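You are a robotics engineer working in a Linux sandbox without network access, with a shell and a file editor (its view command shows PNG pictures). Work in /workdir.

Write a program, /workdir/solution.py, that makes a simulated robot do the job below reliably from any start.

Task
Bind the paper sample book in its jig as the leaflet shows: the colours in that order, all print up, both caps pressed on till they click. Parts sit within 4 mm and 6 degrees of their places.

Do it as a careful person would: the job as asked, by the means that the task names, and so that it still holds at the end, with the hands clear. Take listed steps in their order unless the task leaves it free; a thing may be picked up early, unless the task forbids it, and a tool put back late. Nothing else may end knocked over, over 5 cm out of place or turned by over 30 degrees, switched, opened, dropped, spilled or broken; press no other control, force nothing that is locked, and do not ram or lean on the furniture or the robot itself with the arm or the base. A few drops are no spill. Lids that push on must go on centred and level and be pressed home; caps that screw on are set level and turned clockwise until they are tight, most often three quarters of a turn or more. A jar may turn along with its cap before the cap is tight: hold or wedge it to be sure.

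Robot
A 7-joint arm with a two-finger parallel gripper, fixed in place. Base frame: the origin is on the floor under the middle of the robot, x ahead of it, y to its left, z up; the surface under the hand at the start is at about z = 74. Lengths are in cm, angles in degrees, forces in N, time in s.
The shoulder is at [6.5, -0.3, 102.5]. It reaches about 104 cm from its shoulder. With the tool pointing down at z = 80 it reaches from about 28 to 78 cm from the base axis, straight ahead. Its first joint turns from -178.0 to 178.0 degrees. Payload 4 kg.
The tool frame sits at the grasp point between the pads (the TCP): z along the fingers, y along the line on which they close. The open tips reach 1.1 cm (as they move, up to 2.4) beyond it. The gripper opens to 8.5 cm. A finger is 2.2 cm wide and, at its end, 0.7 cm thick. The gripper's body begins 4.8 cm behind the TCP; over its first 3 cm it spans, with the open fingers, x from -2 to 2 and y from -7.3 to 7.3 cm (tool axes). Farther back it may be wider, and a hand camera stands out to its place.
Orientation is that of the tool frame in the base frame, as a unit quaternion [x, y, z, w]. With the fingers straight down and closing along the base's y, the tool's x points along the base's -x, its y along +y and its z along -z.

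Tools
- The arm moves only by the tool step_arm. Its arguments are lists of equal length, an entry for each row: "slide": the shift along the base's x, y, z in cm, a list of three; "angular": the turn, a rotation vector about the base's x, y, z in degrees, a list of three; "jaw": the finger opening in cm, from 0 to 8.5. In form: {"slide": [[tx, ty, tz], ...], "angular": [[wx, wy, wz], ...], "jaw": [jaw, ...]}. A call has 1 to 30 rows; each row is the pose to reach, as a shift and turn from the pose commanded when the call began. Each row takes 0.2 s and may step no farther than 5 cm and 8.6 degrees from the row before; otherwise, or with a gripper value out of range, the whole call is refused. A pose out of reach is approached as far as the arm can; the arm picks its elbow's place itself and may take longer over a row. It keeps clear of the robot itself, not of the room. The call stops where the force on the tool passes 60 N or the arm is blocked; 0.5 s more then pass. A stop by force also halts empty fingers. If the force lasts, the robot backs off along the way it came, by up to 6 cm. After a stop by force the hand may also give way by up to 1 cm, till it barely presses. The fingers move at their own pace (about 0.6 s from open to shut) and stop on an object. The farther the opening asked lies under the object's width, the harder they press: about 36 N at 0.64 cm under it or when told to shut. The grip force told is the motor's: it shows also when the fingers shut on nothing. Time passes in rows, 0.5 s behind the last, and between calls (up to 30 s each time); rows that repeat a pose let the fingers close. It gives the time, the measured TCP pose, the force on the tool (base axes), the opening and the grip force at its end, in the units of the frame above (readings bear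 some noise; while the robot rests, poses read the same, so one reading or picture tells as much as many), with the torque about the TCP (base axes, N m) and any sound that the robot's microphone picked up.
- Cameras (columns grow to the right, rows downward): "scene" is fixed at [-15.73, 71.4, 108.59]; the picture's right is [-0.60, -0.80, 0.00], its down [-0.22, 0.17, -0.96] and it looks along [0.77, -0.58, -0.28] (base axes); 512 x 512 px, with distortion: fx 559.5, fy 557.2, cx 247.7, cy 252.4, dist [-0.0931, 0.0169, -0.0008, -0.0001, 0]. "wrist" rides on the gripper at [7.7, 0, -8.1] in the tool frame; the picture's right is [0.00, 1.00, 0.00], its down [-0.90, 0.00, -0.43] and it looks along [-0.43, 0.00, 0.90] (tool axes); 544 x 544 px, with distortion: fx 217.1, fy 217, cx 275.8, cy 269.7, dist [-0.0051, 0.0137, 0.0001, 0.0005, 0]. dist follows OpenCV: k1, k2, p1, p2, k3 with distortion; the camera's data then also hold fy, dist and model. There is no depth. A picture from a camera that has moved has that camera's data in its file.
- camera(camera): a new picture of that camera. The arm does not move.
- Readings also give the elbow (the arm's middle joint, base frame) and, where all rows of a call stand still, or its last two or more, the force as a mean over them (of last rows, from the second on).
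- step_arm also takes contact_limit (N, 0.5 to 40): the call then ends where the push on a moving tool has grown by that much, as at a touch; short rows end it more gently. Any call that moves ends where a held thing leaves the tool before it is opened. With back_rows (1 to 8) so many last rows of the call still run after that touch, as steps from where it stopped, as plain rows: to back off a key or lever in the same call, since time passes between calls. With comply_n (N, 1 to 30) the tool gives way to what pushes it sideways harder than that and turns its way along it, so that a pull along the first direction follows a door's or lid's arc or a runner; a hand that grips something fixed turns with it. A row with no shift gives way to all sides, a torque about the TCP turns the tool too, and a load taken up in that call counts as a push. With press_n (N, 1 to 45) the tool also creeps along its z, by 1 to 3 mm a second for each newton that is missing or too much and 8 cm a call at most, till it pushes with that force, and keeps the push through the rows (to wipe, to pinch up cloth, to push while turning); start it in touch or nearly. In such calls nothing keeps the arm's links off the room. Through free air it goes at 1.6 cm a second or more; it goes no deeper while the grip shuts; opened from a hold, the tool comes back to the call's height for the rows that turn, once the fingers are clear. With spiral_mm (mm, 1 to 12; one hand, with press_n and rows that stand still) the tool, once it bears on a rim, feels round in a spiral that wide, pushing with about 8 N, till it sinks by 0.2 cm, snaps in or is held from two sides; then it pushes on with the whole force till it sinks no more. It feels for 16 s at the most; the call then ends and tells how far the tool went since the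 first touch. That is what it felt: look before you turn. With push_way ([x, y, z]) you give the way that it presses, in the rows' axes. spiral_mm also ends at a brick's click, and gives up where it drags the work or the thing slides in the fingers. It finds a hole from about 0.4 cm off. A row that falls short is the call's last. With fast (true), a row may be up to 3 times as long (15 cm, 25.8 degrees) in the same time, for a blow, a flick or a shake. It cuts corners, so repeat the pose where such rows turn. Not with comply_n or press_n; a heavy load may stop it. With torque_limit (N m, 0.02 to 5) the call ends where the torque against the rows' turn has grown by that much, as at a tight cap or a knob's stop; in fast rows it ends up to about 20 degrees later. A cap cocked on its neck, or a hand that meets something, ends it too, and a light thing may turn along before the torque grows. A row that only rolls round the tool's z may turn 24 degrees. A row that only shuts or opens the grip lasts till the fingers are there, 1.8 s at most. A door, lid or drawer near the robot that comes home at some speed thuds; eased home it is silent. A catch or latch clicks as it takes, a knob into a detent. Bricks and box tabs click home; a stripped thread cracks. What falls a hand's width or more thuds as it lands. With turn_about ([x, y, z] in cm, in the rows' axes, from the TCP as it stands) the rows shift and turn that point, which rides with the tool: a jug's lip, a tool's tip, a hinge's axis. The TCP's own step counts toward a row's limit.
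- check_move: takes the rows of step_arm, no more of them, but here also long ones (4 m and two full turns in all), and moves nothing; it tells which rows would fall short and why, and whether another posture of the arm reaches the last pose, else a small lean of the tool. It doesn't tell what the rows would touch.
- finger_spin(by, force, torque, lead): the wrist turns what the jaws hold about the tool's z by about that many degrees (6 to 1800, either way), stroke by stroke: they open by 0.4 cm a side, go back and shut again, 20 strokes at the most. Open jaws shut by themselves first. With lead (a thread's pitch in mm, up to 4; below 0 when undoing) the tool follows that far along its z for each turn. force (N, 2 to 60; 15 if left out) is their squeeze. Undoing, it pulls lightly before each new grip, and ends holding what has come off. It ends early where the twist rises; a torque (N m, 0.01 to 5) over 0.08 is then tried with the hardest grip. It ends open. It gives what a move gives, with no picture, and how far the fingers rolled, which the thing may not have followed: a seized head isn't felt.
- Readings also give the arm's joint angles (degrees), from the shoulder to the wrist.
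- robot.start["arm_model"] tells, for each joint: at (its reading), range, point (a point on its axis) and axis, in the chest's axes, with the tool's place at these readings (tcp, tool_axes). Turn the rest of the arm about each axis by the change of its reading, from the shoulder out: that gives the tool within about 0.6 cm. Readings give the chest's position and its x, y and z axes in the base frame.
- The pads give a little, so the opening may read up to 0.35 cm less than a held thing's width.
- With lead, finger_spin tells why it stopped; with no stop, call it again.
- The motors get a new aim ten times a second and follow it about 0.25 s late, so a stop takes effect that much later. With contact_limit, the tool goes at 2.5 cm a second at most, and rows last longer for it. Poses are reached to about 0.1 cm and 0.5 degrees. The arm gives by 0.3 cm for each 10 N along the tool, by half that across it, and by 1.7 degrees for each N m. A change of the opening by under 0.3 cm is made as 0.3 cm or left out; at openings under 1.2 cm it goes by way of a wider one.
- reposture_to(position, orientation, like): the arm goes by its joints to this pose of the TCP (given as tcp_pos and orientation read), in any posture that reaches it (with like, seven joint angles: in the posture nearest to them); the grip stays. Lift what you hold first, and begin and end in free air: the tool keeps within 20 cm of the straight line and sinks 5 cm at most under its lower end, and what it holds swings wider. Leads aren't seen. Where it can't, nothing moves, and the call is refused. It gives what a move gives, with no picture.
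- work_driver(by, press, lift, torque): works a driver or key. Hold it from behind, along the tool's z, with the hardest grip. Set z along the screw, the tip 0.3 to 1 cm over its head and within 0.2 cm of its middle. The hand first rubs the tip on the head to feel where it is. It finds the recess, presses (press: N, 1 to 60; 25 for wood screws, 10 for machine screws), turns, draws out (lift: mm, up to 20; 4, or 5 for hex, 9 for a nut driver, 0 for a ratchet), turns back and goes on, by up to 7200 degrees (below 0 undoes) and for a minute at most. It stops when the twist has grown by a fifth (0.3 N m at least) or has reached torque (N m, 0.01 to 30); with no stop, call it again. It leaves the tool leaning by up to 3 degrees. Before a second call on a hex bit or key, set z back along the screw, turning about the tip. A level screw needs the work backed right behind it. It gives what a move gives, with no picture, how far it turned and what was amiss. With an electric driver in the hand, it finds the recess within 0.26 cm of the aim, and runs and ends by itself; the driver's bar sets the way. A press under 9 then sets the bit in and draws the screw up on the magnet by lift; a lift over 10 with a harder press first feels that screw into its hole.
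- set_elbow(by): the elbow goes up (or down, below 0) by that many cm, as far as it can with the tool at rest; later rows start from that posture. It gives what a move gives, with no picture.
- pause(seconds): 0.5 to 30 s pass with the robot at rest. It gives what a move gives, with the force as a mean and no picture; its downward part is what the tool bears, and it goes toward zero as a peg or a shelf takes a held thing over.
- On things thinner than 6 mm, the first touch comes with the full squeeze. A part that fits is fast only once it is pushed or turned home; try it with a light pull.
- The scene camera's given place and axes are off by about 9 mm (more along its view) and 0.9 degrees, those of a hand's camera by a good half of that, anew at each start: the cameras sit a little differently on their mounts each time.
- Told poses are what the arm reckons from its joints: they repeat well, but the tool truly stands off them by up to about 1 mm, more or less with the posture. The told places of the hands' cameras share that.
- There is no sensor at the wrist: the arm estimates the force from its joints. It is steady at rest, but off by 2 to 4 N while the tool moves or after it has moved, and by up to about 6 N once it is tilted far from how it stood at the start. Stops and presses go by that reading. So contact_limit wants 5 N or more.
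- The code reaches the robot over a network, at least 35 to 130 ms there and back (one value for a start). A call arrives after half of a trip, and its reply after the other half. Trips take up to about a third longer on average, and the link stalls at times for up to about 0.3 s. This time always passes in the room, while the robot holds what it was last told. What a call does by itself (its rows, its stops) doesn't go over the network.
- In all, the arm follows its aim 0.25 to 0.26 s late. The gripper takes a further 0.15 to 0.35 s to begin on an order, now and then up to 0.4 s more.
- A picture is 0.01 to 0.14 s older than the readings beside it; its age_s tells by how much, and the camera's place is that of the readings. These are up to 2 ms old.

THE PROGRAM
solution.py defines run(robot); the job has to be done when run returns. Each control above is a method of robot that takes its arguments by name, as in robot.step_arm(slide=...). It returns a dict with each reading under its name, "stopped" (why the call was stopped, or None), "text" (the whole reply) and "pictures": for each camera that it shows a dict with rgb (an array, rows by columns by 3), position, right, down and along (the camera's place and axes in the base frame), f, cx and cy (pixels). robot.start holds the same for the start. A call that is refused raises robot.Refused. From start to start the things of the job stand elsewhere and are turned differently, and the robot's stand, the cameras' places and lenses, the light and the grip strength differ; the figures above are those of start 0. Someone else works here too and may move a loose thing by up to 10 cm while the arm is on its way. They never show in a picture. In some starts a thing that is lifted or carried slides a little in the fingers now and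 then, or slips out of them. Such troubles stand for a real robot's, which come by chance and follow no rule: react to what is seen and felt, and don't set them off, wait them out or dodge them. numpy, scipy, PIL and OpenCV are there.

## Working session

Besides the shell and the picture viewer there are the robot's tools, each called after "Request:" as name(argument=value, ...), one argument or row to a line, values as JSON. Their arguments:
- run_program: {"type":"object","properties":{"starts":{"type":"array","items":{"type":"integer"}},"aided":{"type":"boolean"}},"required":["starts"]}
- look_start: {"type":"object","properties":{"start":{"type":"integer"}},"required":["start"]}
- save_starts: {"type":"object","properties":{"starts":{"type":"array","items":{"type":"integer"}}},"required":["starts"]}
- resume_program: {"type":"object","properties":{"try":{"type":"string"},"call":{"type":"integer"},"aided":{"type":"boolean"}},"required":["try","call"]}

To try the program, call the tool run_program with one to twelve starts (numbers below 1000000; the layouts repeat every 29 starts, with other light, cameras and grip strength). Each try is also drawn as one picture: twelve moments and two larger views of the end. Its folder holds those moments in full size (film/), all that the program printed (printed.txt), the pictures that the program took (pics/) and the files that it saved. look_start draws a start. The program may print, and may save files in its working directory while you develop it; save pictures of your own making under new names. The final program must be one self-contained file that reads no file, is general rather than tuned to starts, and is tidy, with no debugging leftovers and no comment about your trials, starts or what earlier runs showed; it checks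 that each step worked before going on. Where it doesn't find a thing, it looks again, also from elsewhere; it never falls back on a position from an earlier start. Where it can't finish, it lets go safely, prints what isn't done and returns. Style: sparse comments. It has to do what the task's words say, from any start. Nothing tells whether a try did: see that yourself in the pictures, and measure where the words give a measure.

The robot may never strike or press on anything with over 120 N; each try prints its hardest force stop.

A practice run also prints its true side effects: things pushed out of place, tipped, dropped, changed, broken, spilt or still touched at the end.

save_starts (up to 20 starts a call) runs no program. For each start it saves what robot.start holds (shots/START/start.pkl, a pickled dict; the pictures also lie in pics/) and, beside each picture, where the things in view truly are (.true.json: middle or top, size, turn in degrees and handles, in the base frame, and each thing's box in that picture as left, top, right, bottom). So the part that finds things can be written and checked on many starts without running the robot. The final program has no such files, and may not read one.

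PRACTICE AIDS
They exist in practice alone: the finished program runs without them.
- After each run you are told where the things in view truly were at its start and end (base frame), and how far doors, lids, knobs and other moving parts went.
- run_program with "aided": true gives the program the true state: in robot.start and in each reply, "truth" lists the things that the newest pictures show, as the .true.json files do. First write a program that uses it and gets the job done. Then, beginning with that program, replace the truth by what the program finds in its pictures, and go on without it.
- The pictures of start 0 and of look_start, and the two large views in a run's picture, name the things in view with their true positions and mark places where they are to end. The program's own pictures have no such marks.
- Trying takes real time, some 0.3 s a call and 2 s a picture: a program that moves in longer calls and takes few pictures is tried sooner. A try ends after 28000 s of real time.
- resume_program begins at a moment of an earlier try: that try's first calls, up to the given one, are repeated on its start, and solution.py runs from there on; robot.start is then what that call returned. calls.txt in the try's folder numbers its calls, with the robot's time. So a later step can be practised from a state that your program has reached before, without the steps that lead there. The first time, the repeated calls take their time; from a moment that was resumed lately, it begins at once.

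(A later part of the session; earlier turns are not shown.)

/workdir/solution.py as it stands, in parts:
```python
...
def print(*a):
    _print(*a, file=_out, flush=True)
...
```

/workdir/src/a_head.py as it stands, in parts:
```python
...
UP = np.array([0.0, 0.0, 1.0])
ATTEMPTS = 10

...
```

```bash
cd /workdir && cat src/g_bench.py
```

```text
class Bench:
    """What is known about the things on the bench, and the looking that finds it out."""

    def __init__(self, arm):
        self.arm = arm
        self.floor = BENCH_Z
        self.tray = self.jig = None
        self.leaves = [Leaf(name) for name in LEAVES]
        self.posts = [Post('first post'), Post('second post')]
        self.caps = [Cap('first cap'), Cap('second cap')]
        self.parts = self.posts + self.leaves + self.caps
        self.slots, self.holders, self.obstacles = [], [], []

    @property
    def tray_z(self):
        return self.floor + TRAY.height

    @property
    def book_z(self):
        return self.jig[0][2] + sum(leaf.plate.height for leaf in self.leaves if leaf.fitted)

    @property
    def tip_z(self):
        return self.tray_z + JIG.height - SOCKET_DEPTH + POST_LENGTH

    @property
    def safe_z(self):
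        """The height of the TCP at which the fingers pass over everything."""
        return self.tip_z + 4.2

    @property
    def tips(self):
        return np.array([at_height(post.pose[0], self.tip_z) for post in self.posts])

    @property
    def leaflet(self):
        """The strip behind the tray in which the leaflet stands."""
        return spot(self.tray, 0, 36 * np.sign(self.tray[0] @ self.tray[1][:, 1]), LEAFLET_ZONE.height), self.tray[1]

    @property
    def blinds(self):
        """The jig and the book on it, as boxes."""
        if not self.jig:
            return []
        height = self.book_z - self.jig[0][2]
        book = Plate(PAD.length, PAD.width, height), raised(self.jig, height)
        return [(JIG, self.jig)] + [book] * self.leaves[0].fitted

    def look(self):
        return self.arm.look(self.blinds)

    def socket(self, number):
        return spot(self.jig, *HOLES[number])

    def boxes(self, but=None):
        """Everything that stands in the hand's way, as boxes."""
        boxes = [(Plate(400, 400, 1), (self.floor * UP, np.eye(3)))] + self.obstacles
        if self.tray:
            boxes += [(TRAY, self.tray), (LEAFLET_ZONE, self.leaflet)]
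            boxes += [(RAIL, (spot(slot, x), slot[1])) for slot in self.slots for x in (-RAIL_X, RAIL_X)]
            boxes += [(HOLDER, (at_height(p, self.tray_z + HOLDER.height), self.tray[1])) for p in self.holders]
        if self.jig:
            boxes.append((JIG, self.jig))
        for part in self.parts:
            if part.pose and part is not but:
                boxes += part.boxes()
        return boxes

    def free(self, tool, points, margin, but=None):
        """Whether points of the tool frame keep above the boxes, these widened by margin."""
        points = tool[0] + points @ tool[1].T
        points = points[points[:, 2] < self.floor + 30]
        for plate, (p, R) in self.boxes(but):
            x, y, z = ((points - p) @ R).T
            across = np.hypot(x, y) if plate.round else np.abs(y)
            if np.any((np.abs(x) < plate.length / 2 + margin) & (across < plate.width / 2 + margin) & (z < 0.04)):
                return False
        return True

    def ground(self, p):
        if self.jig and covers(JIG, self.jig, p):
            return self.book_z if covers(PAD, self.jig, p) else self.jig[0][2]
        return self.tray_z if covers(TRAY, self.tray, p) else self.floor

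    def about_tray(self, p):
        """Whether p is where a loose part can get to: on or near the tray, short of the leaflet."""
        return (covers(TRAY, self.tray, p, 12) and not covers(LEAFLET_ZONE, self.leaflet, p)
                and -0.5 < p[2] - self.floor < 14)

    def view_of(self, target, distance, swing=0.0, slant=0.0):
        """A picture of the target, slant degrees off the vertical and swung round from the robot's side."""
        arm, hand, options = self.arm, hand_points(8.5, 8.5), []
        around, blinds = circle(target, np.eye(3), 0.7, 8)[0], self.blinds
        for more, aside, farther in product((0, 10, -10, 20, -20, 30, -30, 45, -45, 60),
                                            (0, 20, -20, 40, -40, 70, -70, 110, -110), (0, 3, 7, 14)):
            yaw = arm.azimuth(target) + swing + aside
            camera = target - (distance + farther) * tool_axes(yaw, slant + more)[:, 2]
            cost = abs(more) / 15 + abs(aside) / 30 + abs(swing + aside) / 200 + farther / 4
            cost += 6 * hidden(camera, around, blinds).mean()
            options.append((cost, grip_at(camera, tool_axes(yaw, slant + more + 10), CAMERA_AT)))
        for _, (p, R) in cheapest_first(options):
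            if self.free((p - 1.5 * UP, R), hand, 1.5) and arm.reaches(p, R, spare=0.5):
                arm.travel(p, R, self.safe_z, jaw=8.5)
                return self.look()
        raise Trouble('there is no place to look from')

    def view_facing(self, target, facing, distance, slant):
        """A picture of the target from the side that it faces."""
        swing = wrap(yaw_of(facing) - self.arm.azimuth(target)) if facing[2] < 0.97 else 180
        return self.view_of(target, distance, *((swing, -slant) if abs(swing) < 80 else (wrap(swing + 180), slant)))

    def views_of(self, target, distance):
        return [self.view_of(target, distance, swing, slant) for swing, slant in ((-70, 28), (0, 5), (70, 28))]

    def ring(self, radius, height, tilt, azimuths):
        views = []
        for azimuth in azimuths:
            camera = at_height(self.arm.kinematics.shoulder + radius * heading(azimuth), self.floor + height)
            self.arm.travel(*grip_at(camera, tool_axes(azimuth, tilt), CAMERA_AT), self.safe_z, jaw=8.5)
            views.append(self.look())
        return views

    def sweep(self):
        return self.ring(46, 40, 26, (65, 45, 25, 5, -15)) + self.ring(40, 36, 18, (-5, 20, 45, 70))

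    def far_sweep(self):
        return self.ring(62, 32, 42, (-14, -2, 10, 26, 42, 58))

    def leaves_in(self, view, rough=False):
        rails = self.tray_z + RAIL.height
        ahead = view.p + 1.2 * (view.p[2] - rails) * at_height(view.R[:, 2] + 0.25 * view.tool[1][:, 0], 0)
        return find_leaves(view, at_height(ahead, rails), min(1.1 * (view.p[2] - rails) + 4, 42), rough)

    def survey(self):
        overview = self.sweep()
        self.arm.gains = white_balance(overview)
        for view in overview:
            view.balance(self.arm.gains)
        print('gains', self.arm.gains)
        try:
            views = overview + self.calibrate_camera(overview)
        except Trouble:
            overview += self.ring(44, 30, 22, range(70, -21, -15)) + self.far_sweep()
            views = overview + self.calibrate_camera(overview)
        self.place_leaves(views)
        if not all(leaf.sure for leaf in self.leaves):
            far = self.far_sweep()
            overview, views = overview + far, views + far
            self.place_leaves(views)
        self.place_tray()
        self.jig = self.jig_in(views, 26)
        posts, caps = list(self.posts), list(self.caps)
        for p in self.brass_in(overview, self.tray[0], 56):
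            if posts and has_shaft(views, level(at_height(p, self.tray_z))):
                posts.pop(0).pose = at_height(p, self.tray_z), np.eye(3)
                self.holders.append(p)
            elif caps:
                caps.pop(0).pose = at_height(p, self.ground(p) + CAP_HEIGHT / 2), np.eye(3)

    def calibrate_camera(self, overview):
        """Looks at the nearest leaves from all round and corrects the camera's data. Returns those views."""
        sightings = [self.leaves_in(view, rough=True) for view in overview]
        groups = [agreed([found[name] for found in sightings if name in found]) for name in LEAVES]
        places = [poses[0][0] for poses in groups if len(poses) > 1]
        if not places:
            raise Trouble('no leaves are in sight')
        centre = min(places, key=lambda p: sum(min(gap(p, other), 20) for other in places) + 2 * abs(gap(p, UP) - 56))
        centre = at_height(centre, self.tray_z + RAIL.height + PAD.height)
        aims = ((22, -145, -10), (24, -90, 25), (34, -60, -5), (22, -70, -30), (22, 0, -30),
                (22, 0, 25), (22, 70, -10), (24, 90, 25), (22, 145, -10), (34, 145, -5))
        views = [self.view_of(centre, *aim) for aim in aims]
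        for rough in (True, True, False):
            sightings = [self.leaves_in(view, rough) for view in overview + views]
            self.arm.lens, rails = calibrate(overview + views, sightings)
        self.floor = rails - RAIL.height - TRAY.height
        return views

    def place_leaves(self, views):
        sightings = [self.leaves_in(view) for view in views]
        for leaf in self.leaves:
            poses = agreed([found[leaf.name] for found in sightings if leaf.name in found])
            if len(poses) > 1:
                showing = [view for view, found in zip(views, sightings)
                           if any(found.get(leaf.name) is pose for pose in poses)]
                middle = min(poses, key=lambda a: sum(gap(a[0], b[0]) for b in poses))
                leaf.pose, leaf.sure = leaf.fit(showing, middle, LEVEL, (3, 1.5))[0], True

    def place_tray(self):
        """The leaves' slots fill the tray from end to end and from side to side."""
        self.slots = [raised(leaf.pose, -leaf.plate.height) for leaf in self.leaves if leaf.pose]
        if not self.slots:
            raise Trouble('the tray is not to be found')
        axes = [R for _, R in self.slots]
        R = min(axes, key=lambda R: sum(angle_between(R[:, 0], other[:, 0]) for other in axes))
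        local = np.array([p for p, _ in self.slots]) @ R
        self.tray = at_height(R @ (local.min(0) + local.max(0)) / 2, self.tray_z), R

    def jig_in(self, views, radius):
        poses = [find_jig(view, self.tray[0] + JIG.height * UP, radius) for view in views]
        return next(iter(agreed([pose for pose in poses if pose])), None)

    def brass_in(self, views, centre, radius):
        """Small brass things on and about the tray, apart from the leaves, the jig and the leaflet."""
        taken = [(leaf.plate, leaf.pose) for leaf in self.leaves if leaf.sure and not leaf.fitted]
        taken += [(JIG, self.jig)] if self.jig and radius > 20 else []
        heights = [self.floor + 0.7, self.tray_z + 0.6]
        if self.jig and radius < 20 and gap(centre, self.jig[0]) < 12:
            heights += [self.jig[0][2] + 0.3, self.book_z + 0.6]
        return [p for _, p in brass_spots(views, centre, radius, heights)
                if self.about_tray(p) and not any(covers(plate, pose, p, 0.4) for plate, pose in taken)]

    def track_jig(self, views, sigma=(0.3, 0.3, 1e-3, 1e-2, 1e-2, 1), span=4):
        """Measures the jig anew and tells whether it showed. A wide search alone may end on the book's edges."""
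        fits = [fit_plate(views, JIG, self.jig, sigma, spans, holes=not self.leaves[0].fitted)
                for spans in ((2, 1.5), (span, span / 2, 1.5))]
        pose, share = best_of(fits)
        print('jig share' if len(views) > 1 else 'jig', pose[0] - self.jig[0], np.round([f[1] for f in fits], 2))
        if share > 0.35:
            self.jig = pose
        return share > 0.35

    def locate_jig(self):
        """Measures the jig from close by, after a search if it is not where it was. Returns the close views."""
        for _ in range(3):
            if self.jig:
                views = self.views_of(at_height(spot(self.jig, 3), self.book_z), 23)
                if self.track_jig(views, (0.5, 0.5, 1e-3 if self.leaves[0].fitted else 0.05, 1e-2, 1e-2, 4), 6):
                    return views
            self.jig = self.jig_in(self.views_of(self.tray[0], 36), 32) or self.jig
        raise Trouble('the jig is not to be found')

    def check_sockets(self, views):
        """Looks which of the sockets hold a post."""
        for number, post in enumerate(self.posts):
            foot = self.socket(number) - SOCKET_DEPTH * UP
            pose, share = fit_pose(views, shaft_outline, level(foot), (0.06, 0.06, 1e-3, 2, 2, 1e-2), (4, 2, 1.5),
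                                   channel=by_hue_first, bloom=0.3)
            print('socket', number, round(share, 2), pose[0] - foot, spot(pose, z=POST_LENGTH) - foot, has_shaft(views, pose))
            upright = gap(foot, pose[0]) < 0.35 and gap(foot, spot(pose, z=POST_LENGTH)) < 0.8
            if share > 0.5 and upright and has_shaft(views, pose):
                post.pose, post.sure, post.fitted = pose, True, True
            elif post.fitted:
                post.sure = post.fitted = False

    def locate(self, part):
        """Finds a part and measures how it lies: first where it was last, then all over the bench."""
        measure = {Leaf: self.measure_leaf, Post: self.measure_post, Cap: self.measure_cap}[type(part)]
        part.hint, part.pose, part.sure = part.pose or part.hint or self.tray, None, False
        for place in self.places_for(part, at_height(part.hint[0], self.ground(part.hint[0]) + 0.6)):
            pose = measure(part, place)
            if pose:
                for twin in self.posts + self.caps:
                    if type(twin) is type(part) and twin.pose and gap(twin.pose[0], pose[0]) < 1.2:
                        twin.pose, twin.hint = None, part.hint
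                part.pose, part.sure = pose, True
                return
        raise Trouble('it is not to be found')

    def places_for(self, part, last):
        yield last
        if isinstance(part, Leaf):
            for view in self.sweep() + self.far_sweep():
                pose = self.leaves_in(view).get(part.name)
                if pose and self.about_tray(pose[0]):
                    yield pose[0]
            return
        for views, centre, radius in ((lambda: self.views_of(last, 27), last, 18), (self.sweep, self.tray[0], 56)):
            yield from self.unclaimed(self.brass_in(views(), centre, radius))[:4]

    def unclaimed(self, places):
        known = [part.pose[0] for part in self.posts + self.caps if part.pose and part.sure]
        return [p for p in places if all(gap(p, other) > 1.2 for other in known)]

    def measure_leaf(self, leaf, place):
        views = self.views_of(place, 30)
        flat = [level(at_height(place, z + 0.6)) for z in (self.tray_z, self.tray_z + 1.4, self.book_z)]
        pose, share = find_leaf(views, leaf.name, flat, 24)
        if share < 0.75 and leaf.tint is not None:
            middle = pose[0] if share > 0.4 else place
            slopes = [turn(tilt * heading(yaw)) for tilt in (18, 36, 54, 70) for yaw in range(0, 360, 30)]
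            leaning = [(at_height(middle, self.tray_z + 4) + offset * R[:, 2], R)
                       for R in slopes for offset in range(-4, 9, 3)]
            pose, share = best_of([(pose, share), find_leaf(views, leaf.name, leaning, 15)])
        print('leaf share', leaf.name, round(share, 2), pose and pose[0], pose and pose[1][:, 2])
        if share < 0.5 or not self.about_tray(pose[0]):
            return None
        views.append(self.view_facing(pose[0], pose[1][:, 2], 22, 0.8 * angle_between(pose[1][:, 2], UP)))
        starts = [oriented(views, leaf.name, (spot(pose, x, y), pose[1]))[0]
                  for x in np.linspace(-1.5, 1.5, 7) for y in (-0.6, 0, 0.6)]
        pose = best_of(leaf.fit(views, start, (0.5, 0.5, 0.5, 4, 4, 3), (3, 2, 1.5)) for start in starts)[0]
        share = leaf.fit(views[-1:], pose, leaf.sway, (2, 1.5))[1]
        print('verified', round(share, 2), name_leaf(views[-1], pose))
        return pose if share > 0.62 and shows_leaf(views[-1], leaf.name, pose) else None

    def measure_post(self, post, place):
        views = self.views_of(place + 2 * UP, 22)
        fits = [(None, 0.0)]
        for head in sorted(self.unclaimed(self.brass_in(views, place, 9))[:4], key=lambda p: gap(p, place)):
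            socket = self.jig[0][2] - SOCKET_DEPTH if covers(JIG, self.jig, head) else self.ground(head)
            for z in {self.ground(head), socket}:
                fits.append(post.fit(views, level(at_height(head, z)), (0.3, 0.3, 0.03, 1, 1, 1e-2), (5, 3, 2, 1.5)))
            for z in self.tray_z + np.array([-0.4, HEAD_RADIUS, 1.5, 2.2, 3.0]):
                axis = unit(shaft_from(views, at_height(head, z)) - 0.07 * UP)
                pose = at_height(head, z) - 0.3 * axis, frame_along(axis)
                for _ in range(2):
                    pose, share = post.fit(views, pose, (0.5, 0.5, 0.5, 8, 8, 1e-2), (8, 5, 3, 2, 1.5))
                fits.append((pose, share))
            fits = [(pose, share) for pose, share in fits
                    if pose is None or (self.unclaimed([pose[0]]) and (share > 0.7 or has_shaft(views, pose)))]
            if max(share for _, share in fits) > 0.75:
                break
        pose, share = best_of(fits)
        print('post shares', np.round([f[1] for f in fits], 2), pose and pose[0], pose and pose[1][:, 2])
        if share < 0.5:
            return None
        head, tip, ground = pose[0], spot(pose, z=POST_LENGTH), self.ground(pose[0])
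        resting = at_height(head, ground + HEAD_RADIUS + 0.05), at_height(tip, ground + POST_RADIUS)
        if abs(resting[0] - head)[2] < 0.3 and abs(resting[1] - tip)[2] < 0.45:
            pose = resting[0], frame_along(unit(resting[1] - resting[0]))
            pose = post.fit(views, pose, (0.3, 0.3, 0.01, 0.1, 0.1, 3), (3, 2, 1.5), frame=level(pose[0]))[0]
        return pose

    def measure_cap(self, cap, place):
        views = self.views_of(place, 15)
        spots = self.unclaimed(self.brass_in(views, place, 6))
        if not spots:
            return None
        centre = min(spots, key=lambda p: gap(p, place))
        if gap(centre, place) > 2:
            views = self.views_of(centre, 15)
        axes = [UP, -UP] + [heading(yaw) for yaw in range(0, 360, 30)]
        for again in (True, False):
            fits = [cap.fit(views, (centre, frame_along(axis)), (0.4, 0.4, 0.4, 6, 6, 1e-2), (5, 3, 2, 1.5, 1.5))
                    for axis in axes]
            (centre, R), share = best_of(fits)
            print('cap shares', np.round([f[1] for f in fits], 2), centre, R[:, 2])
            if not (again and 0.5 < share < 0.75):
                break
            views = self.views_of(centre, 15)
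        if share < 0.62:
            return None
        lying = abs(R[2, 2]) < 0.7
        axis = unit(at_height(R[:, 2], 0)) if lying else UP
        resting = self.ground(centre) + (CAP_RADIUS if lying else CAP_HEIGHT / 2)
        flat = abs(centre[2] - resting) < 0.4
        pose = (at_height(centre, resting), frame_along(axis)) if flat else (centre, R)
        darkness = [self.bore_darkness(views, pose, end) if lying or end * pose[1][2, 2] > 0 else 0.15
                    for end in (1, -1)]
        if darkness[0] > darkness[1]:
            pose = pose[0], pose[1] @ turn([180, 0, 0])
        sigma = (0.2, 0.2, 0.02, 0.3, 0.3, 6) if flat else (0.2, 0.2, 0.2, 6, 6, 6)
        print('bore', darkness, flat, pose[0], pose[1][:, 2], share)
        return cap.fit(views, pose, sigma, (3, 2, 1.5, 1.5), frame=level(pose[0]))[0]

    def bore_darkness(self, views, pose, end):
        """How much darker than its rim the middle of a cap's end is. Adds a view where none shows it aslant."""
        centre, facing = spot(pose, z=end * CAP_HEIGHT / 2), end * pose[1][:, 2]

        def aslant(view):
            return 15 < angle_between(view.p - centre, facing) < 69 and not view.hides(centre)

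        if not any(map(aslant, views)):
            views.append(self.view_facing(centre, facing, 16, 45))
        return np.mean([bore_contrast(view, centre, pose[1]) for view in filter(aslant, views)] or [0.1])
```

```bash
cd /workdir && sed -i 's/^ATTEMPTS = 10/ATTEMPTS = 14/' src/a_head.py && cp -r src src_v7 && python3 final.py && cp solution.py final_v3.py && diff final_v2.py final_v3.py; python3 -c "import solution; print('ok')"
```

```text
unused in by_hue {'span'}
unused in channel {'pose'}
unused in channel {'pose'}
never used run
undefined top self
undefined top self
undefined top self
2125 lines
30c30
< ATTEMPTS = 10
---
> ATTEMPTS = 14
2081c2081,2090
<         if not bench.leaves[0].fitted:
---
>         if isinstance(part, Post):
>             return bench.check_sockets(views)
>         part.pose = self.in_place(part, views)
>         part.sure = part.pose is not None
>         if part is bench.leaves[0] and not part.sure:
>             # Until the first board is on, a post can be knocked out, and the fallen board may hide that.
>             bench.locate(part)
>             if covers(part.plate, part.pose, bench.tips.mean(0), 5):
>                 self.restage_leaf(part, flip=False)
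>                 views = bench.locate_jig()
2083,2085d2091
<         if not part.fitted and all(post.fitted for post in bench.posts):
<             part.pose = self.in_place(part, views)
<             part.sure = part.pose is not None
ok
```

Request:
run_program(
  starts=[129,130,131,132,133,134,135,136,137,138,139,150],
)

```text
start 129: the program ran to its end; ended at 929 s after 593 calls; force stops 0; side effects: none; picture: runs/040_start129/film.png
truly, at the start (base frame, cm): binding jig middle [54.0, 15.8, 76.3], turned 63.0 degrees; grey punched board middle [34.0, 22.0, 76.0], turned -45.0 degrees; purple sample pad middle [78.2, -8.8, 76.2], turned -45.0 degrees; blue sample pad middle [36.1, 46.7, 76.2], turned -45.0 degrees; green sample pad middle [73.6, 9.3, 76.2], turned -45.0 degrees; yellow sample pad middle [22.7, 33.3, 76.2], turned -45.0 degrees; orange sample pad middle [66.9, 2.5, 76.2], turned -45.0 degrees; red sample pad middle [40.7, 28.7, 76.2], turned -45.0 degrees; pink sample pad middle [84.9, -2.1, 76.2], turned -45.0 degrees; white sample pad middle [29.4, 40.0, 76.2], turned -45.0 degrees; black title board middle [47.4, 35.4, 76.0], turned -45.0 degrees; brass binding post middle [58.8, -3.5, 79.0], turned -45.0 degrees; brass binding post middle [63.0, -7.7, 79.0], turned -45.0 degrees; brass post cap middle [62.9, -14.1, 75.8], turned -55.0 degrees; brass post cap middle [66.1, -11.2, 75.8], turned 96.0 degrees; sample book board middle [53.8, 15.6, 74.9], turned -45.0 degrees
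truly, at the end (base frame, cm): binding jig middle [54.0, 15.8, 76.3], turned 63.0 degrees; grey punched board middle [54.1, 15.9, 77.5], turned 63.0 degrees; purple sample pad middle [54.0, 15.9, 78.0], turned 63.0 degrees; blue sample pad middle [54.1, 15.8, 78.7], turned 63.0 degrees; green sample pad middle [54.1, 15.9, 79.4], turned 63.0 degrees; yellow sample pad middle [54.1, 15.9, 80.1], turned 63.0 degrees; orange sample pad middle [54.1, 15.8, 80.8], turned 63.0 degrees; red sample pad middle [54.1, 15.9, 81.5], turned 64.0 degrees; pink sample pad middle [54.1, 15.9, 82.2], turned 63.0 degrees; white sample pad middle [54.1, 15.9, 82.9], turned 64.0 degrees; black title board middle [54.1, 15.9, 83.4], turned 63.0 degrees; brass post cap middle [50.0, 11.7, 84.3], turned -26.0 degrees; brass post cap middle [53.1, 10.2, 84.3], turned 119.0 degrees; sample book board middle [53.8, 15.6, 74.9], turned -45.0 degrees; sample book leaflet middle [70.9, 46.5, 87.3], turned -48.0 degrees
purple: it slipped out of the fingers
The book is bound.

start 130: the program ran to its end; ended at 931 s after 614 calls; force stops 0; side effects: none; picture: runs/040_start130/film.png
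truly, at the start (base frame, cm): binding jig middle [67.1, 34.3, 76.3], turned 86.0 degrees; grey punched board middle [37.5, 32.6, 76.0], turned -45.0 degrees; purple sample pad middle [81.7, 1.8, 76.2], turned -45.0 degrees; blue sample pad middle [39.7, 57.3, 76.2], turned -45.0 degrees; green sample pad middle [77.1, 19.9, 76.2], turned -45.0 degrees; yellow sample pad middle [26.2, 43.9, 76.2], turned -45.0 degrees; orange sample pad middle [70.4, 13.2, 76.2], turned -45.0 degrees; red sample pad middle [44.3, 39.3, 76.2], turned -45.0 degrees; pink sample pad middle [88.5, 8.6, 76.2], turned -45.0 degrees; white sample pad middle [33.0, 50.6, 76.2], turned -45.0 degrees; black title board middle [51.0, 46.0, 76.0], turned -45.0 degrees; brass binding post middle [62.3, 7.1, 79.0], turned -45.0 degrees; brass binding post middle [66.5, 2.9, 79.0], turned -45.0 degrees; brass post cap middle [92.7, 12.4, 75.8], turned 40.0 degrees; brass post cap middle [66.4, 9.1, 75.8], turned -50.0 degrees; sample book board middle [57.3, 26.2, 74.9], turned -45.0 degrees
truly, at the end (base frame, cm): binding jig middle [67.1, 34.3, 76.3], turned 86.0 degrees; grey punched board middle [67.1, 34.3, 77.5], turned 87.0 degrees; purple sample pad middle [67.1, 34.3, 78.0], turned 87.0 degrees; blue sample pad middle [67.1, 34.3, 78.7], turned 87.0 degrees; green sample pad middle [67.2, 34.3, 79.4], turned 86.0 degrees; yellow sample pad middle [67.1, 34.3, 80.1], turned 87.0 degrees; orange sample pad middle [67.2, 34.3, 80.8], turned 86.0 degrees; red sample pad middle [67.2, 34.3, 81.5], turned 86.0 degrees; pink sample pad middle [67.2, 34.4, 82.2], turned 87.0 degrees; white sample pad middle [67.2, 34.3, 82.9], turned 87.0 degrees; black title board middle [67.2, 34.3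, 83.4], turned 87.0 degrees; brass post cap middle [68.5, 28.7, 84.3], turned 56.0 degrees; brass post cap middle [65.1, 28.9, 84.3], turned -33.0 degrees; sample book board middle [57.3, 26.2, 74.9], turned -45.0 degrees; sample book leaflet middle [77.0, 56.5, 87.3], turned -45.0 degrees
green: it slipped out of the fingers
The book is bound.

start 131: the program ran to its end; ended at 922 s after 627 calls; force stops 0; side effects: none; picture: runs/040_start131/film.png
truly, at the start (base frame, cm): binding jig middle [54.4, 9.6, 76.3], turned 137.0 degrees; grey punched board middle [41.1, 29.1, 76.0], turned -45.0 degrees; purple sample pad middle [85.3, -1.7, 76.2], turned -45.0 degrees; blue sample pad middle [43.2, 53.8, 76.2], turned -45.0 degrees; green sample pad middle [80.7, 16.3, 76.2], turned -45.0 degrees; yellow sample pad middle [29.8, 40.4, 76.2], turned -45.0 degrees; orange sample pad middle [74.0, 9.6, 76.2], turned -45.0 degrees; red sample pad middle [47.8, 35.8, 76.2], turned -45.0 degrees; pink sample pad middle [92.0, 5.0, 76.2], turned -45.0 degrees; white sample pad middle [36.5, 47.1, 76.2], turned -45.0 degrees; black title board middle [54.5, 42.5, 76.0], turned -45.0 degrees; brass binding post middle [65.8, 3.6, 79.0], turned -45.0 degrees; brass binding post middle [70.1, -0.6, 79.0], turned -45.0 degrees; brass post cap middle [77.7, -18.0, 74.6], turned 139.0 degrees; brass post cap middle [63.9, 18.5, 75.8], turned -158.0 degrees; sample book board middle [60.9, 22.7, 74.9], turned -45.0 degrees
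truly, at the end (base frame, cm): binding jig middle [54.5, 9.6, 76.3], turned 138.0 degrees; grey punched board middle [54.6, 9.7, 77.5], turned 137.0 degrees; purple sample pad middle [54.5, 9.6, 78.0], turned 138.0 degrees; blue sample pad middle [54.5, 9.6, 78.7], turned 138.0 degrees; green sample pad middle [54.5, 9.6, 79.4], turned 138.0 degrees; yellow sample pad middle [54.5, 9.6, 80.1], turned 138.0 degrees; orange sample pad middle [54.6, 9.6, 80.8], turned 138.0 degrees; red sample pad middle [54.6, 9.6, 81.5], turned 138.0 degrees; pink sample pad middle [54.6, 9.6, 82.2], turned 138.0 degrees; white sample pad middle [54.6, 9.6, 82.9], turned 138.0 degrees; black title board middle [54.6, 9.7, 83.4], turned 138.0 degrees; brass post cap middle [59.8, 7.2, 84.3], turned 101.0 degrees; brass post cap middle [57.5, 4.7, 84.3], turned -170.0 degrees; sample book board middle [60.9, 22.7, 74.9], turned -45.0 degrees
The book is bound.

start 132: the program ran to its end; ended at 987 s after 625 calls; force stops 0; side effects: none; picture: runs/040_start132/film.png
truly, at the start (base frame, cm): binding jig middle [44.4, 18.4, 76.3], turned 53.0 degrees; grey punched board middle [30.5, 32.6, 76.0], turned -45.0 degrees; purple sample pad middle [74.7, 1.8, 76.2], turned -45.0 degrees; blue sample pad middle [32.6, 57.3, 76.2], turned -45.0 degrees; green sample pad middle [70.1, 19.9, 76.2], turned -45.0 degrees; yellow sample pad middle [19.2, 43.9, 76.2], turned -45.0 degrees; orange sample pad middle [63.4, 13.2, 76.2], turned -45.0 degrees; red sample pad middle [37.2, 39.3, 76.2], turned -45.0 degrees; pink sample pad middle [81.4, 8.6, 76.2], turned -45.0 degrees; white sample pad middle [25.9, 50.6, 76.2], turned -45.0 degrees; black title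 board middle [43.9, 46.0, 76.0], turned -45.0 degrees; brass binding post middle [55.2, 7.1, 79.0], turned -45.0 degrees; brass binding post middle [59.5, 2.9, 79.0], turned -45.0 degrees; brass post cap middle [56.4, -6.4, 74.6], turned 138.0 degrees; brass post cap middle [72.7, -12.2, 74.6], turned 100.0 degrees; sample book board middle [50.3, 26.2, 74.9], turned -45.0 degrees
truly, at the end (base frame, cm): binding jig middle [44.4, 18.4, 76.3], turned 53.0 degrees; grey punched board middle [44.5, 18.4, 77.5], turned 53.0 degrees; purple sample pad middle [44.5, 18.4, 78.0], turned 53.0 degrees; blue sample pad middle [44.5, 18.4, 78.7], turned 53.0 degrees; green sample pad middle [44.4, 18.4, 79.4], turned 53.0 degrees; yellow sample pad middle [44.4, 18.5, 80.1], turned 53.0 degrees; orange sample pad middle [44.5, 18.4, 80.8], turned 53.0 degrees; red sample pad middle [44.5, 18.5, 81.5], turned 53.0 degrees; pink sample pad middle [44.5, 18.4, 82.2], turned 53.0 degrees; white sample pad middle [44.5, 18.5, 82.9], turned 53.0 degrees; black title board middle [44.5, 18.5, 83.4], turned 53.0 degrees; brass post cap middle [42.5, 13.0, 84.3], turned 151.0 degrees; brass post cap middle [39.8, 15.0, 84.3], turned 135.0 degrees; sample book board middle [50.3, 26.2, 74.9], turned -45.0 degrees
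truly, parts that move: brown mailer right inner wall turns from 90 (shut) to 0 (open) degrees: -0 at the start, -0 to -0 on the way, -0 at the end
The book is bound.

start 133: the program ran to its end; ended at 940 s after 627 calls; force stops 0; side effects: none; picture: runs/040_start133/film.png
truly, at the start (base frame, cm): binding jig middle [62.5, 9.6, 76.3], turned 42.0 degrees; grey punched board middle [44.6, 25.5, 76.0], turned -45.0 degrees; purple sample pad middle [88.8, -5.2, 76.2], turned -45.0 degrees; blue sample pad middle [46.7, 50.3, 76.2], turned -45.0 degrees; green sample pad middle [84.2, 12.8, 76.2], turned -45.0 degrees; yellow sample pad middle [33.3, 36.8, 76.2], turned -45.0 degrees; orange sample pad middle [77.5, 6.1, 76.2], turned -45.0 degrees; red sample pad middle [51.3, 32.2, 76.2], turned -45.0 degrees; pink sample pad middle [95.5, 1.5, 76.2], turned -45.0 degrees; white sample pad middle [40.0, 43.6, 76.2], turned -45.0 degrees; black title board middle [58.1, 39.0, 76.0], turned -45.0 degrees; brass binding post middle [69.4, 0.1, 79.0], turned -45.0 degrees; brass binding post middle [73.6, -4.2, 79.0], turned -45.0 degrees; brass post cap middle [85.4, -9.3, 75.8], turned -27.0 degrees; brass post cap middle [69.5, 5.6, 75.8], turned -76.0 degrees; sample book board middle [64.4, 19.2, 74.9], turned -45.0 degrees
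truly, at the end (base frame, cm): binding jig middle [62.5, 9.6, 76.3], turned 42.0 degrees; grey punched board middle [62.6, 9.6, 77.5], turned 42.0 degrees; purple sample pad middle [62.5, 9.6, 78.0], turned 42.0 degrees; blue sample pad middle [62.6, 9.7, 78.7], turned 42.0 degrees; green sample pad middle [62.6, 9.6, 79.4], turned 42.0 degrees; yellow sample pad middle [62.6, 9.7, 80.1], turned 42.0 degrees; orange sample pad middle [62.6, 9.7, 80.8], turned 42.0 degrees; red sample pad middle [62.6, 9.7, 81.5], turned 43.0 degrees; pink sample pad middle [62.7, 9.5, 82.2], turned 40.0 degrees; white sample pad middle [62.7, 9.6, 82.9], turned 41.0 degrees; black title board middle [62.7, 9.6, 83.4], turned 41.0 degrees; brass post cap middle [59.6, 4.7, 84.3], turned -17.0 degrees; brass post cap middle [57.3, 7.2, 84.3], turned -45.0 degrees; sample book board middle [64.4, 19.2, 74.9], turned -45.0 degrees
truly, parts that move: brown mailer right inner wall turns from 90 (shut) to 0 (open) degrees: -0 at the start, -0 to -0 on the way, -0 at the end
red: it slipped out of the fingers
The book is bound.

start 134: the program ran to its end; ended at 972 s after 648 calls; force stops 0; side effects: none; picture: runs/040_start134/film.png
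truly, at the start (base frame, cm): binding jig middle [67.7, 24.8, 76.2], turned 34.0 degrees; grey punched board middle [41.1, 22.0, 76.0], turned -45.0 degrees; purple sample pad middle [85.3, -8.8, 76.2], turned -45.0 degrees; blue sample pad middle [43.2, 46.7, 76.2], turned -45.0 degrees; green sample pad middle [80.7, 9.3, 76.2], turned -45.0 degrees; yellow sample pad middle [29.8, 33.3, 76.2], turned -45.0 degrees; orange sample pad middle [74.0, 2.5, 76.2], turned -45.0 degrees; red sample pad middle [47.8, 28.7, 76.2], turned -45.0 degrees; pink sample pad middle [92.0, -2.1, 76.2], turned -45.0 degrees; white sample pad middle [36.5, 40.0, 76.2], turned -45.0 degrees; black title board middle [54.5, 35.4, 76.0], turned -45.0 degrees; brass binding post middle [65.8, -3.5, 79.0], turned -45.0 degrees; brass binding post middle [70.1, -7.7, 79.0], turned -45.0 degrees; brass post cap middle [70.4, -15.1, 75.8], turned -138.0 degrees; brass post cap middle [74.7, -9.2, 75.8], turned -65.0 degrees; address label middle [18.7, 68.9, 81.6], turned -45.0 degrees
truly, at the end (base frame, cm): binding jig middle [67.7, 24.9, 76.2], turned 34.0 degrees; grey punched board middle [67.8, 24.8, 77.4], turned 34.0 degrees; purple sample pad middle [67.8, 24.9, 77.9], turned 35.0 degrees; blue sample pad middle [67.8, 24.9, 78.6], turned 35.0 degrees; green sample pad middle [67.8, 24.9, 79.3], turned 35.0 degrees; yellow sample pad middle [67.8, 25.0, 80.0], turned 35.0 degrees; orange sample pad middle [67.8, 24.9, 80.7], turned 35.0 degrees; red sample pad middle [67.7, 24.9, 81.4], turned 35.0 degrees; pink sample pad middle [67.7, 24.9, 82.1], turned 35.0 degrees; white sample pad middle [67.7, 25.0, 82.8], turned 35.0 degrees; black title board middle [67.7, 25.0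, 83.3], turned 35.0 degrees; brass post cap middle [62.3, 23.2, 84.3], turned -132.0 degrees; brass post cap middle [64.2, 20.4, 84.3], turned -38.0 degrees; sample book board middle [60.9, 15.6, 74.9], turned -45.0 degrees; sample book leaflet middle [87.3, 42.9, 87.3], turned -30.0 degrees
truly, parts that move: brown mailer right inner wall turns from 90 (shut) to 0 (open) degrees: -0 at the start, -0 to -0 on the way, -0 at the end
The book is bound.

start 135: the program ran to its end; ended at 720 s after 528 calls; force stops 0; side effects: none; picture: runs/040_start135/film.png
truly, at the start (base frame, cm): binding jig middle [42.3, 17.5, 76.3], turned -42.0 degrees; grey punched board middle [26.9, 29.1, 76.0], turned -45.0 degrees; purple sample pad middle [71.1, -1.7, 76.2], turned -45.0 degrees; blue sample pad middle [29.1, 53.8, 76.2], turned -45.0 degrees; green sample pad middle [66.5, 16.3, 76.2], turned -45.0 degrees; yellow sample pad middle [15.6, 40.4, 76.2], turned -45.0 degrees; orange sample pad middle [59.8, 9.6, 76.2], turned -45.0 degrees; red sample pad middle [33.7, 35.8, 76.2], turned -45.0 degrees; pink sample pad middle [77.9, 5.0, 76.2], turned -45.0 degrees; white sample pad middle [22.3, 47.1, 76.2], turned -45.0 degrees; black title board middle [40.4, 42.5, 76.0], turned -45.0 degrees; brass binding post middle [51.7, 3.6, 79.0], turned -45.0 degrees; brass binding post middle [55.9, -0.6, 79.0], turned -45.0 degrees; brass post cap middle [46.2, 3.7, 75.8], turned -146.0 degrees; brass post cap middle [67.2, -14.0, 75.8], turned -108.0 degrees; sample book board middle [46.7, 22.7, 74.9], turned -45.0 degrees
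truly, at the end (base frame, cm): binding jig middle [42.3, 17.5, 76.3], turned -42.0 degrees; grey punched board middle [42.4, 17.6, 77.5], turned -42.0 degrees; purple sample pad middle [42.3, 17.6, 78.0], turned -42.0 degrees; blue sample pad middle [42.4, 17.5, 78.7], turned -42.0 degrees; green sample pad middle [42.3, 17.6, 79.4], turned -42.0 degrees; yellow sample pad middle [42.3, 17.5, 80.1], turned -42.0 degrees; orange sample pad middle [42.4, 17.5, 80.8], turned -42.0 degrees; red sample pad middle [42.4, 17.6, 81.5], turned -42.0 degrees; pink sample pad middle [42.4, 17.6, 82.2], turned -42.0 degrees; white sample pad middle [42.4, 17.6, 82.9], turned -42.0 degrees; black title board middle [42.4, 17.6, 83.4], turned -42.0 degrees; brass post cap middle [39.4, 22.5, 84.3], turned -87.0 degrees; brass post cap middle [37.1, 20.0, 84.4], turned -63.0 degrees; sample book board middle [46.7, 22.7, 74.9], turned -45.0 degrees
truly, parts that move: brown mailer right inner wall turns from 90 (shut) to 0 (open) degrees: -0 at the start, -0 to -0 on the way, -0 at the end
The book is bound.

start 136: the program ran to its end; ended at 873 s after 553 calls; force stops 0; side effects: none; picture: runs/040_start136/film.png
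truly, at the start (base frame, cm): binding jig middle [46.4, 27.0, 76.3], turned 63.0 degrees; grey punched board middle [30.5, 32.6, 76.0], turned -45.0 degrees; purple sample pad middle [74.7, 1.8, 76.2], turned -45.0 degrees; blue sample pad middle [32.6, 57.3, 76.2], turned -45.0 degrees; green sample pad middle [70.1, 19.9, 76.2], turned -45.0 degrees; yellow sample pad middle [19.2, 43.9, 76.2], turned -45.0 degrees; orange sample pad middle [63.4, 13.2, 76.2], turned -45.0 degrees; red sample pad middle [37.2, 39.3, 76.2], turned -45.0 degrees; pink sample pad middle [81.4, 8.6, 76.2], turned -45.0 degrees; white sample pad middle [25.9, 50.6, 76.2], turned -45.0 degrees; black title board middle [43.9, 46.0, 76.0], turned -45.0 degrees; brass binding post middle [55.2, 7.1, 79.0], turned -45.0 degrees; brass binding post middle [59.5, 2.9, 79.0], turned -45.0 degrees; brass post cap middle [58.1, -3.9, 75.8], turned -137.0 degrees; brass post cap middle [51.8, 4.8, 75.8], turned 110.0 degrees; sample book board middle [50.3, 26.2, 74.9], turned -45.0 degrees
truly, at the end (base frame, cm): binding jig middle [46.4, 27.0, 76.3], turned 63.0 degrees; grey punched board middle [46.4, 27.1, 77.5], turned 63.0 degrees; purple sample pad middle [46.4, 27.1, 78.0], turned 63.0 degrees; blue sample pad middle [46.4, 27.0, 78.7], turned 63.0 degrees; green sample pad middle [46.4, 27.0, 79.4], turned 63.0 degrees; yellow sample pad middle [46.4, 27.1, 80.1], turned 63.0 degrees; orange sample pad middle [46.4, 27.1, 80.8], turned 63.0 degrees; red sample pad middle [46.4, 27.1, 81.5], turned 63.0 degrees; pink sample pad middle [46.4, 27.0, 82.2], turned 63.0 degrees; white sample pad middle [46.4, 27.1, 82.9], turned 63.0 degrees; black title board middle [46.4, 27.0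, 83.4], turned 63.0 degrees; brass post cap middle [45.4, 21.3, 84.3], turned -104.0 degrees; brass post cap middle [42.4, 22.9, 84.4], turned 122.0 degrees; sample book board middle [50.3, 26.2, 74.9], turned -45.0 degrees
The book is bound.

start 137: the program ran to its end; ended at 861 s after 569 calls; force stops 0; side effects: none; picture: runs/040_start137/film.png
truly, at the start (base frame, cm): binding jig middle [53.5, 17.4, 76.3], turned 58.0 degrees; grey punched board middle [37.5, 32.6, 76.0], turned -45.0 degrees; purple sample pad middle [81.7, 1.8, 76.2], turned -45.0 degrees; blue sample pad middle [39.7, 57.3, 76.2], turned -45.0 degrees; green sample pad middle [77.1, 19.9, 76.2], turned -45.0 degrees; yellow sample pad middle [26.2, 43.9, 76.2], turned -45.0 degrees; orange sample pad middle [70.4, 13.2, 76.2], turned -45.0 degrees; red sample pad middle [44.3, 39.3, 76.2], turned -45.0 degrees; pink sample pad middle [88.5, 8.6, 76.2], turned -45.0 degrees; white sample pad middle [33.0, 50.6, 76.2], turned -45.0 degrees; black title board middle [51.0, 46.0, 76.0], turned -45.0 degrees; brass binding post middle [62.3, 7.1, 79.0], turned -45.0 degrees; brass binding post middle [66.5, 2.9, 79.0], turned -45.0 degrees; brass post cap middle [64.1, 11.2, 75.8], turned -133.0 degrees; brass post cap middle [77.4, -9.1, 75.8], turned 3.0 degrees; sample book board middle [57.3, 26.2, 74.9], turned -45.0 degrees
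truly, at the end (base frame, cm): binding jig middle [53.5, 17.4, 76.3], turned 58.0 degrees; grey punched board middle [53.5, 17.4, 77.5], turned 59.0 degrees; purple sample pad middle [53.5, 17.4, 78.0], turned 59.0 degrees; blue sample pad middle [53.5, 17.4, 78.7], turned 58.0 degrees; green sample pad middle [53.6, 17.4, 79.4], turned 58.0 degrees; yellow sample pad middle [53.5, 17.4, 80.1], turned 59.0 degrees; orange sample pad middle [53.6, 17.4, 80.8], turned 58.0 degrees; red sample pad middle [53.6, 17.4, 81.5], turned 58.0 degrees; pink sample pad middle [53.6, 17.4, 82.2], turned 58.0 degrees; white sample pad middle [53.5, 17.5, 82.9], turned 58.0 degrees; black title board middle [53.6, 17.4, 83.4], turned 58.0 degrees; brass post cap middle [49.2, 13.6, 84.3], turned 173.0 degrees; brass post cap middle [52.0, 11.8, 84.3], turned 29.0 degrees; sample book board middle [57.3, 26.2, 74.9], turned -45.0 degrees
The book is bound.

start 138: the program ran to its end; ended at 878 s after 592 calls; force stops 0; side effects: none; picture: runs/040_start138/film.png
truly, at the start (base frame, cm): binding jig middle [56.6, 22.3, 76.3], turned -150.0 degrees; grey punched board middle [41.1, 29.1, 76.0], turned -45.0 degrees; purple sample pad middle [85.3, -1.7, 76.2], turned -45.0 degrees; blue sample pad middle [43.2, 53.8, 76.2], turned -45.0 degrees; green sample pad middle [80.7, 16.3, 76.2], turned -45.0 degrees; yellow sample pad middle [29.8, 40.4, 76.2], turned -45.0 degrees; orange sample pad middle [74.0, 9.6, 76.2], turned -45.0 degrees; red sample pad middle [47.8, 35.8, 76.2], turned -45.0 degrees; pink sample pad middle [92.0, 5.0, 76.2], turned -45.0 degrees; white sample pad middle [36.5, 47.1, 76.2], turned -45.0 degrees; black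 title board middle [54.5, 42.5, 76.0], turned -45.0 degrees; brass binding post middle [65.8, 3.6, 79.0], turned -45.0 degrees; brass binding post middle [70.1, -0.6, 79.0], turned -45.0 degrees; brass post cap middle [84.4, -9.4, 75.8], turned -31.0 degrees; brass post cap middle [60.7, 9.8, 75.8], turned -125.0 degrees; sample book board middle [60.9, 22.7, 74.9], turned -45.0 degrees
truly, at the end (base frame, cm): binding jig middle [56.6, 22.3, 76.3], turned -150.0 degrees; grey punched board middle [56.6, 22.4, 77.5], turned -151.0 degrees; purple sample pad middle [56.7, 22.3, 78.0], turned -150.0 degrees; blue sample pad middle [56.7, 22.3, 78.7], turned -150.0 degrees; green sample pad middle [56.7, 22.3, 79.4], turned -149.0 degrees; yellow sample pad middle [56.7, 22.3, 80.1], turned -149.0 degrees; orange sample pad middle [56.7, 22.3, 80.8], turned -149.0 degrees; red sample pad middle [56.7, 22.3, 81.5], turned -149.0 degrees; pink sample pad middle [56.7, 22.3, 82.2], turned -149.0 degrees; white sample pad middle [56.7, 22.3, 82.9], turned -149.0 degrees; black title board middle [56.7, 22.3, 83.4], turned -149.0 degrees; brass post cap middle [60.6, 26.6, 84.3], turned 48.0 degrees; brass post cap middle [62.3, 23.6, 84.3], turned -156.0 degrees; sample book board middle [60.9, 22.7, 74.9], turned -45.0 degrees
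The book is bound.

start 139: the program ran to its end; ended at 1237 s after 801 calls; force stops 0; side effects: none; picture: runs/040_start139/film.png
truly, at the start (base frame, cm): binding jig middle [50.6, 15.4, 76.3], turned -130.0 degrees; grey punched board middle [30.5, 25.5, 76.0], turned -45.0 degrees; purple sample pad middle [74.7, -5.2, 76.2], turned -45.0 degrees; blue sample pad middle [32.6, 50.3, 76.2], turned -45.0 degrees; green sample pad middle [70.1, 12.8, 76.2], turned -45.0 degrees; yellow sample pad middle [19.2, 36.8, 76.2], turned -45.0 degrees; orange sample pad middle [63.4, 6.1, 76.2], turned -45.0 degrees; red sample pad middle [37.2, 32.2, 76.2], turned -45.0 degrees; pink sample pad middle [81.4, 1.5, 76.2], turned -45.0 degrees; white sample pad middle [25.9, 43.6, 76.2], turned -45.0 degrees; black title board middle [43.9, 39.0, 76.0], turned -45.0 degrees; brass binding post middle [55.2, 0.1, 79.0], turned -45.0 degrees; brass binding post middle [59.5, -4.2, 79.0], turned -45.0 degrees; brass post cap middle [55.1, -4.0, 75.8], turned -45.0 degrees; sample book board middle [50.3, 19.2, 74.9], turned -45.0 degrees; address label middle [8.1, 72.4, 81.6], turned -45.0 degrees
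truly, at the end (base frame, cm): binding jig middle [50.6, 15.4, 76.3], turned -130.0 degrees; grey punched board middle [50.6, 15.4, 77.5], turned -130.0 degrees; purple sample pad middle [50.7, 15.4, 78.0], turned -130.0 degrees; blue sample pad middle [50.6, 15.5, 78.7], turned -130.0 degrees; green sample pad middle [50.7, 15.5, 79.4], turned -130.0 degrees; yellow sample pad middle [50.7, 15.5, 80.1], turned -131.0 degrees; orange sample pad middle [50.7, 15.5, 80.8], turned -131.0 degrees; red sample pad middle [50.7, 15.5, 81.5], turned -131.0 degrees; pink sample pad middle [50.7, 15.5, 82.2], turned -131.0 degrees; white sample pad middle [50.7, 15.5, 82.9], turned -130.0 degrees; black title board middle [50.7, 15.5, 83.4], turned -130.0 degrees; brass post cap middle [55.6, 18.6, 84.3], turned -91.0 degrees; brass post cap middle [53.0, 20.8, 84.3], turned -105.0 degrees; sample book board middle [50.3, 19.2, 74.9], turned -45.0 degrees
truly, parts that move: brown mailer right inner wall turns from 90 (shut) to 0 (open) degrees: -0 at the start, -0 to -0 on the way, -0 at the end
second cap: it slipped out of the fingers
second cap: it slipped out of the fingers
second cap: it slipped out of the fingers
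The book is bound.

start 150: the program ran to its end; ended at 3168 s after 1985 calls; force stops 0; side effects: none; picture: runs/040_start150/film.png
truly, at the start (base frame, cm): binding jig middle [57.9, 38.7, 76.3], turned -151.0 degrees; grey punched board middle [30.5, 39.7, 76.0], turned -45.0 degrees; purple sample pad middle [74.7, 8.9, 76.2], turned -45.0 degrees; blue sample pad middle [32.6, 64.4, 76.2], turned -45.0 degrees; green sample pad middle [70.1, 26.9, 76.2], turned -45.0 degrees; yellow sample pad middle [19.2, 51.0, 76.2], turned -45.0 degrees; orange sample pad middle [63.4, 20.2, 76.2], turned -45.0 degrees; red sample pad middle [37.2, 46.4, 76.2], turned -45.0 degrees; pink sample pad middle [81.4, 15.6, 76.2], turned -45.0 degrees; white sample pad middle [25.9, 57.7, 76.2], turned -45.0 degrees; black title board middle [43.9, 53.1, 76.0], turned -45.0 degrees; brass binding post middle [55.2, 14.2, 79.0], turned -45.0 degrees; brass binding post middle [59.5, 10.0, 79.0], turned -45.0 degrees; brass post cap middle [61.5, -2.7, 74.8], turned 121.0 degrees; brass post cap middle [34.3, 23.8, 74.6], turned -106.0 degrees
truly, at the end (base frame, cm): binding jig middle [57.9, 38.7, 76.3], turned -151.0 degrees; grey punched board middle [57.9, 38.6, 77.5], turned -151.0 degrees; purple sample pad middle [58.0, 38.7, 78.0], turned -151.0 degrees; blue sample pad middle [57.9, 38.7, 78.7], turned -151.0 degrees; green sample pad middle [57.9, 38.7, 79.4], turned -151.0 degrees; yellow sample pad middle [58.0, 38.6, 80.1], turned -151.0 degrees; orange sample pad middle [58.0, 38.7, 80.8], turned -151.0 degrees; red sample pad middle [58.0, 38.6, 81.5], turned -150.0 degrees; pink sample pad middle [58.0, 38.6, 82.2],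 turned -150.0 degrees; white sample pad middle [58.0, 38.6, 82.9], turned -150.0 degrees; black title board middle [58.0, 38.6, 83.4], turned -150.0 degrees; brass post cap middle [63.6, 39.9, 84.3], turned -164.0 degrees; brass post cap middle [62.0, 42.9, 84.3], turned -114.0 degrees; sample book board middle [50.3, 33.3, 74.9], turned -45.0 degrees; sample book leaflet middle [71.9, 63.3, 87.3], turned -42.0 degrees
truly, parts that move: brown mailer right inner wall turns from 90 (shut) to 0 (open) degrees: -0 at the start, -0 to -0 on the way, -0 at the end
first cap: it slipped out of the fingers
first cap: it slipped out of the fingers
first cap: it slipped out of the fingers
first cap: it slipped out of the fingers
first cap: it is not where it was
first cap: it is not where it was
first cap: it is not where it was
first cap: something is in the way of the fingers
first cap: something is in the way of the fingers
first cap: something is in the way of the fingers
second cap: the robot refused a move (it found no way there; nothing moved)
second cap: the robot refused a move (it found no way there; nothing moved)
second cap: the robot refused a move (it found no way there; nothing moved)
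second cap: the robot refused a move (it found no way there; nothing moved)
second cap: the robot refused a move (it found no way there; nothing moved)
second cap: it slipped out of the fingers
The book is bound.
```

```bash
cd /workdir && cmp solution.py final_v3.py && echo same && cat ver.py && python3 ver.py /tmp/v1.png 040_start129:54.0,15.8,63 040_start130:67.1,34.3,86 040_start131:54.5,9.6,138 040_start132:44.4,18.4,53 040_start133:62.5,9.6,42 040_start134:67.7,24.9,34 && python3 ver.py /tmp/v2.png 040_start135:42.3,17.5,-42 040_start136:46.4,27.0,63 040_start137:53.5,17.4,58 040_start138:56.6,22.3,-150 040_start139:50.6,15.4,-130 040_start150:57.9,38.7,-151
```

```text
same
"""ver.py out run:x,y,yaw ... : the book's top, rectified, each time the hand leaves the jig."""
import sys, glob, json, numpy as np, cv2
rows = []
for arg in sys.argv[2:]:
    run, xy = arg.split(':'); x, y, yaw = map(float, xy.split(','))
    fs = sorted(glob.glob(f'runs/{run}/pics/*_wrist.png'), key=lambda f: int(f.split('/')[-1].split('_')[0]))
    cams = []
    last = None
    for f in fs:
        try: last = json.load(open(f[:-3] + 'json'))
        except FileNotFoundError: pass
        cams.append(last)
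    c, s = np.cos(np.radians(yaw)), np.sin(np.radians(yaw))
    def chart(i, z):
        d = cams[i]; p = np.array(d['position']); R = np.array([d['right'], d['down'], d['along']])
        u, v = np.meshgrid(np.arange(-4, 4, 1 / 13), np.arange(8, -8, -1 / 13))
        P = np.stack([x + c * v + s * u, y + s * v - c * u, z + 0 * u], -1)
        L = (P - p) @ R.T
        uv = np.array([d['cx'], d['cy']]) + d['f'] * L[..., :2] / L[..., 2:]
        return cv2.remap(cv2.imread(fs[i]), uv.astype(np.float32), None, cv2.INTER_LINEAR)
    near = [c_ is not None and np.hypot(c_['position'][0] - x, c_['position'][1] - y) < 17 and c_['position'][2] < 103 for c_ in cams]
    tiles = []
    for i in range(3, len(fs)):
        # a leaf is looked at over the posts, on them, and once more from higher up after it is let go
        z = [cams[j]['position'][2] for j in (i - 2, i - 1, i)]
        if all(near[i - 2:i + 1]) and z[1] < z[0] - 1 and z[2] > z[0] + 0.5 and np.abs(np.array(cams[i]['along']) - cams[i - 1]['along']).max() < 0.03:
            t = chart(i, min(77.7 + 0.68 * len(tiles), 83.5)); cv2.putText(t, fs[i].split('/')[-1][:-10], (2, 12), 0, 0.4, (0, 0, 255)); tiles.append(t)
    tiles = tiles[:13] + [chart(len(fs) - 1, 83.5)]
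    print(run, len(tiles))
    row = np.hstack(tiles[:14] + [np.zeros_like(tiles[0])] * max(0, 14 - len(tiles))); cv2.putText(row, run[-3:], (row.shape[1] - 60, 100), 0, 0.7, (255, 255, 255)); rows.append(row)
cv2.imwrite(sys.argv[1], np.vstack(rows))
040_start129 12
040_start130 9
040_start131 12
040_start132 13
040_start133 12
040_start134 12
040_start135 13
040_start136 13
040_start137 12
040_start138 12
040_start139 11
040_start150 11
```

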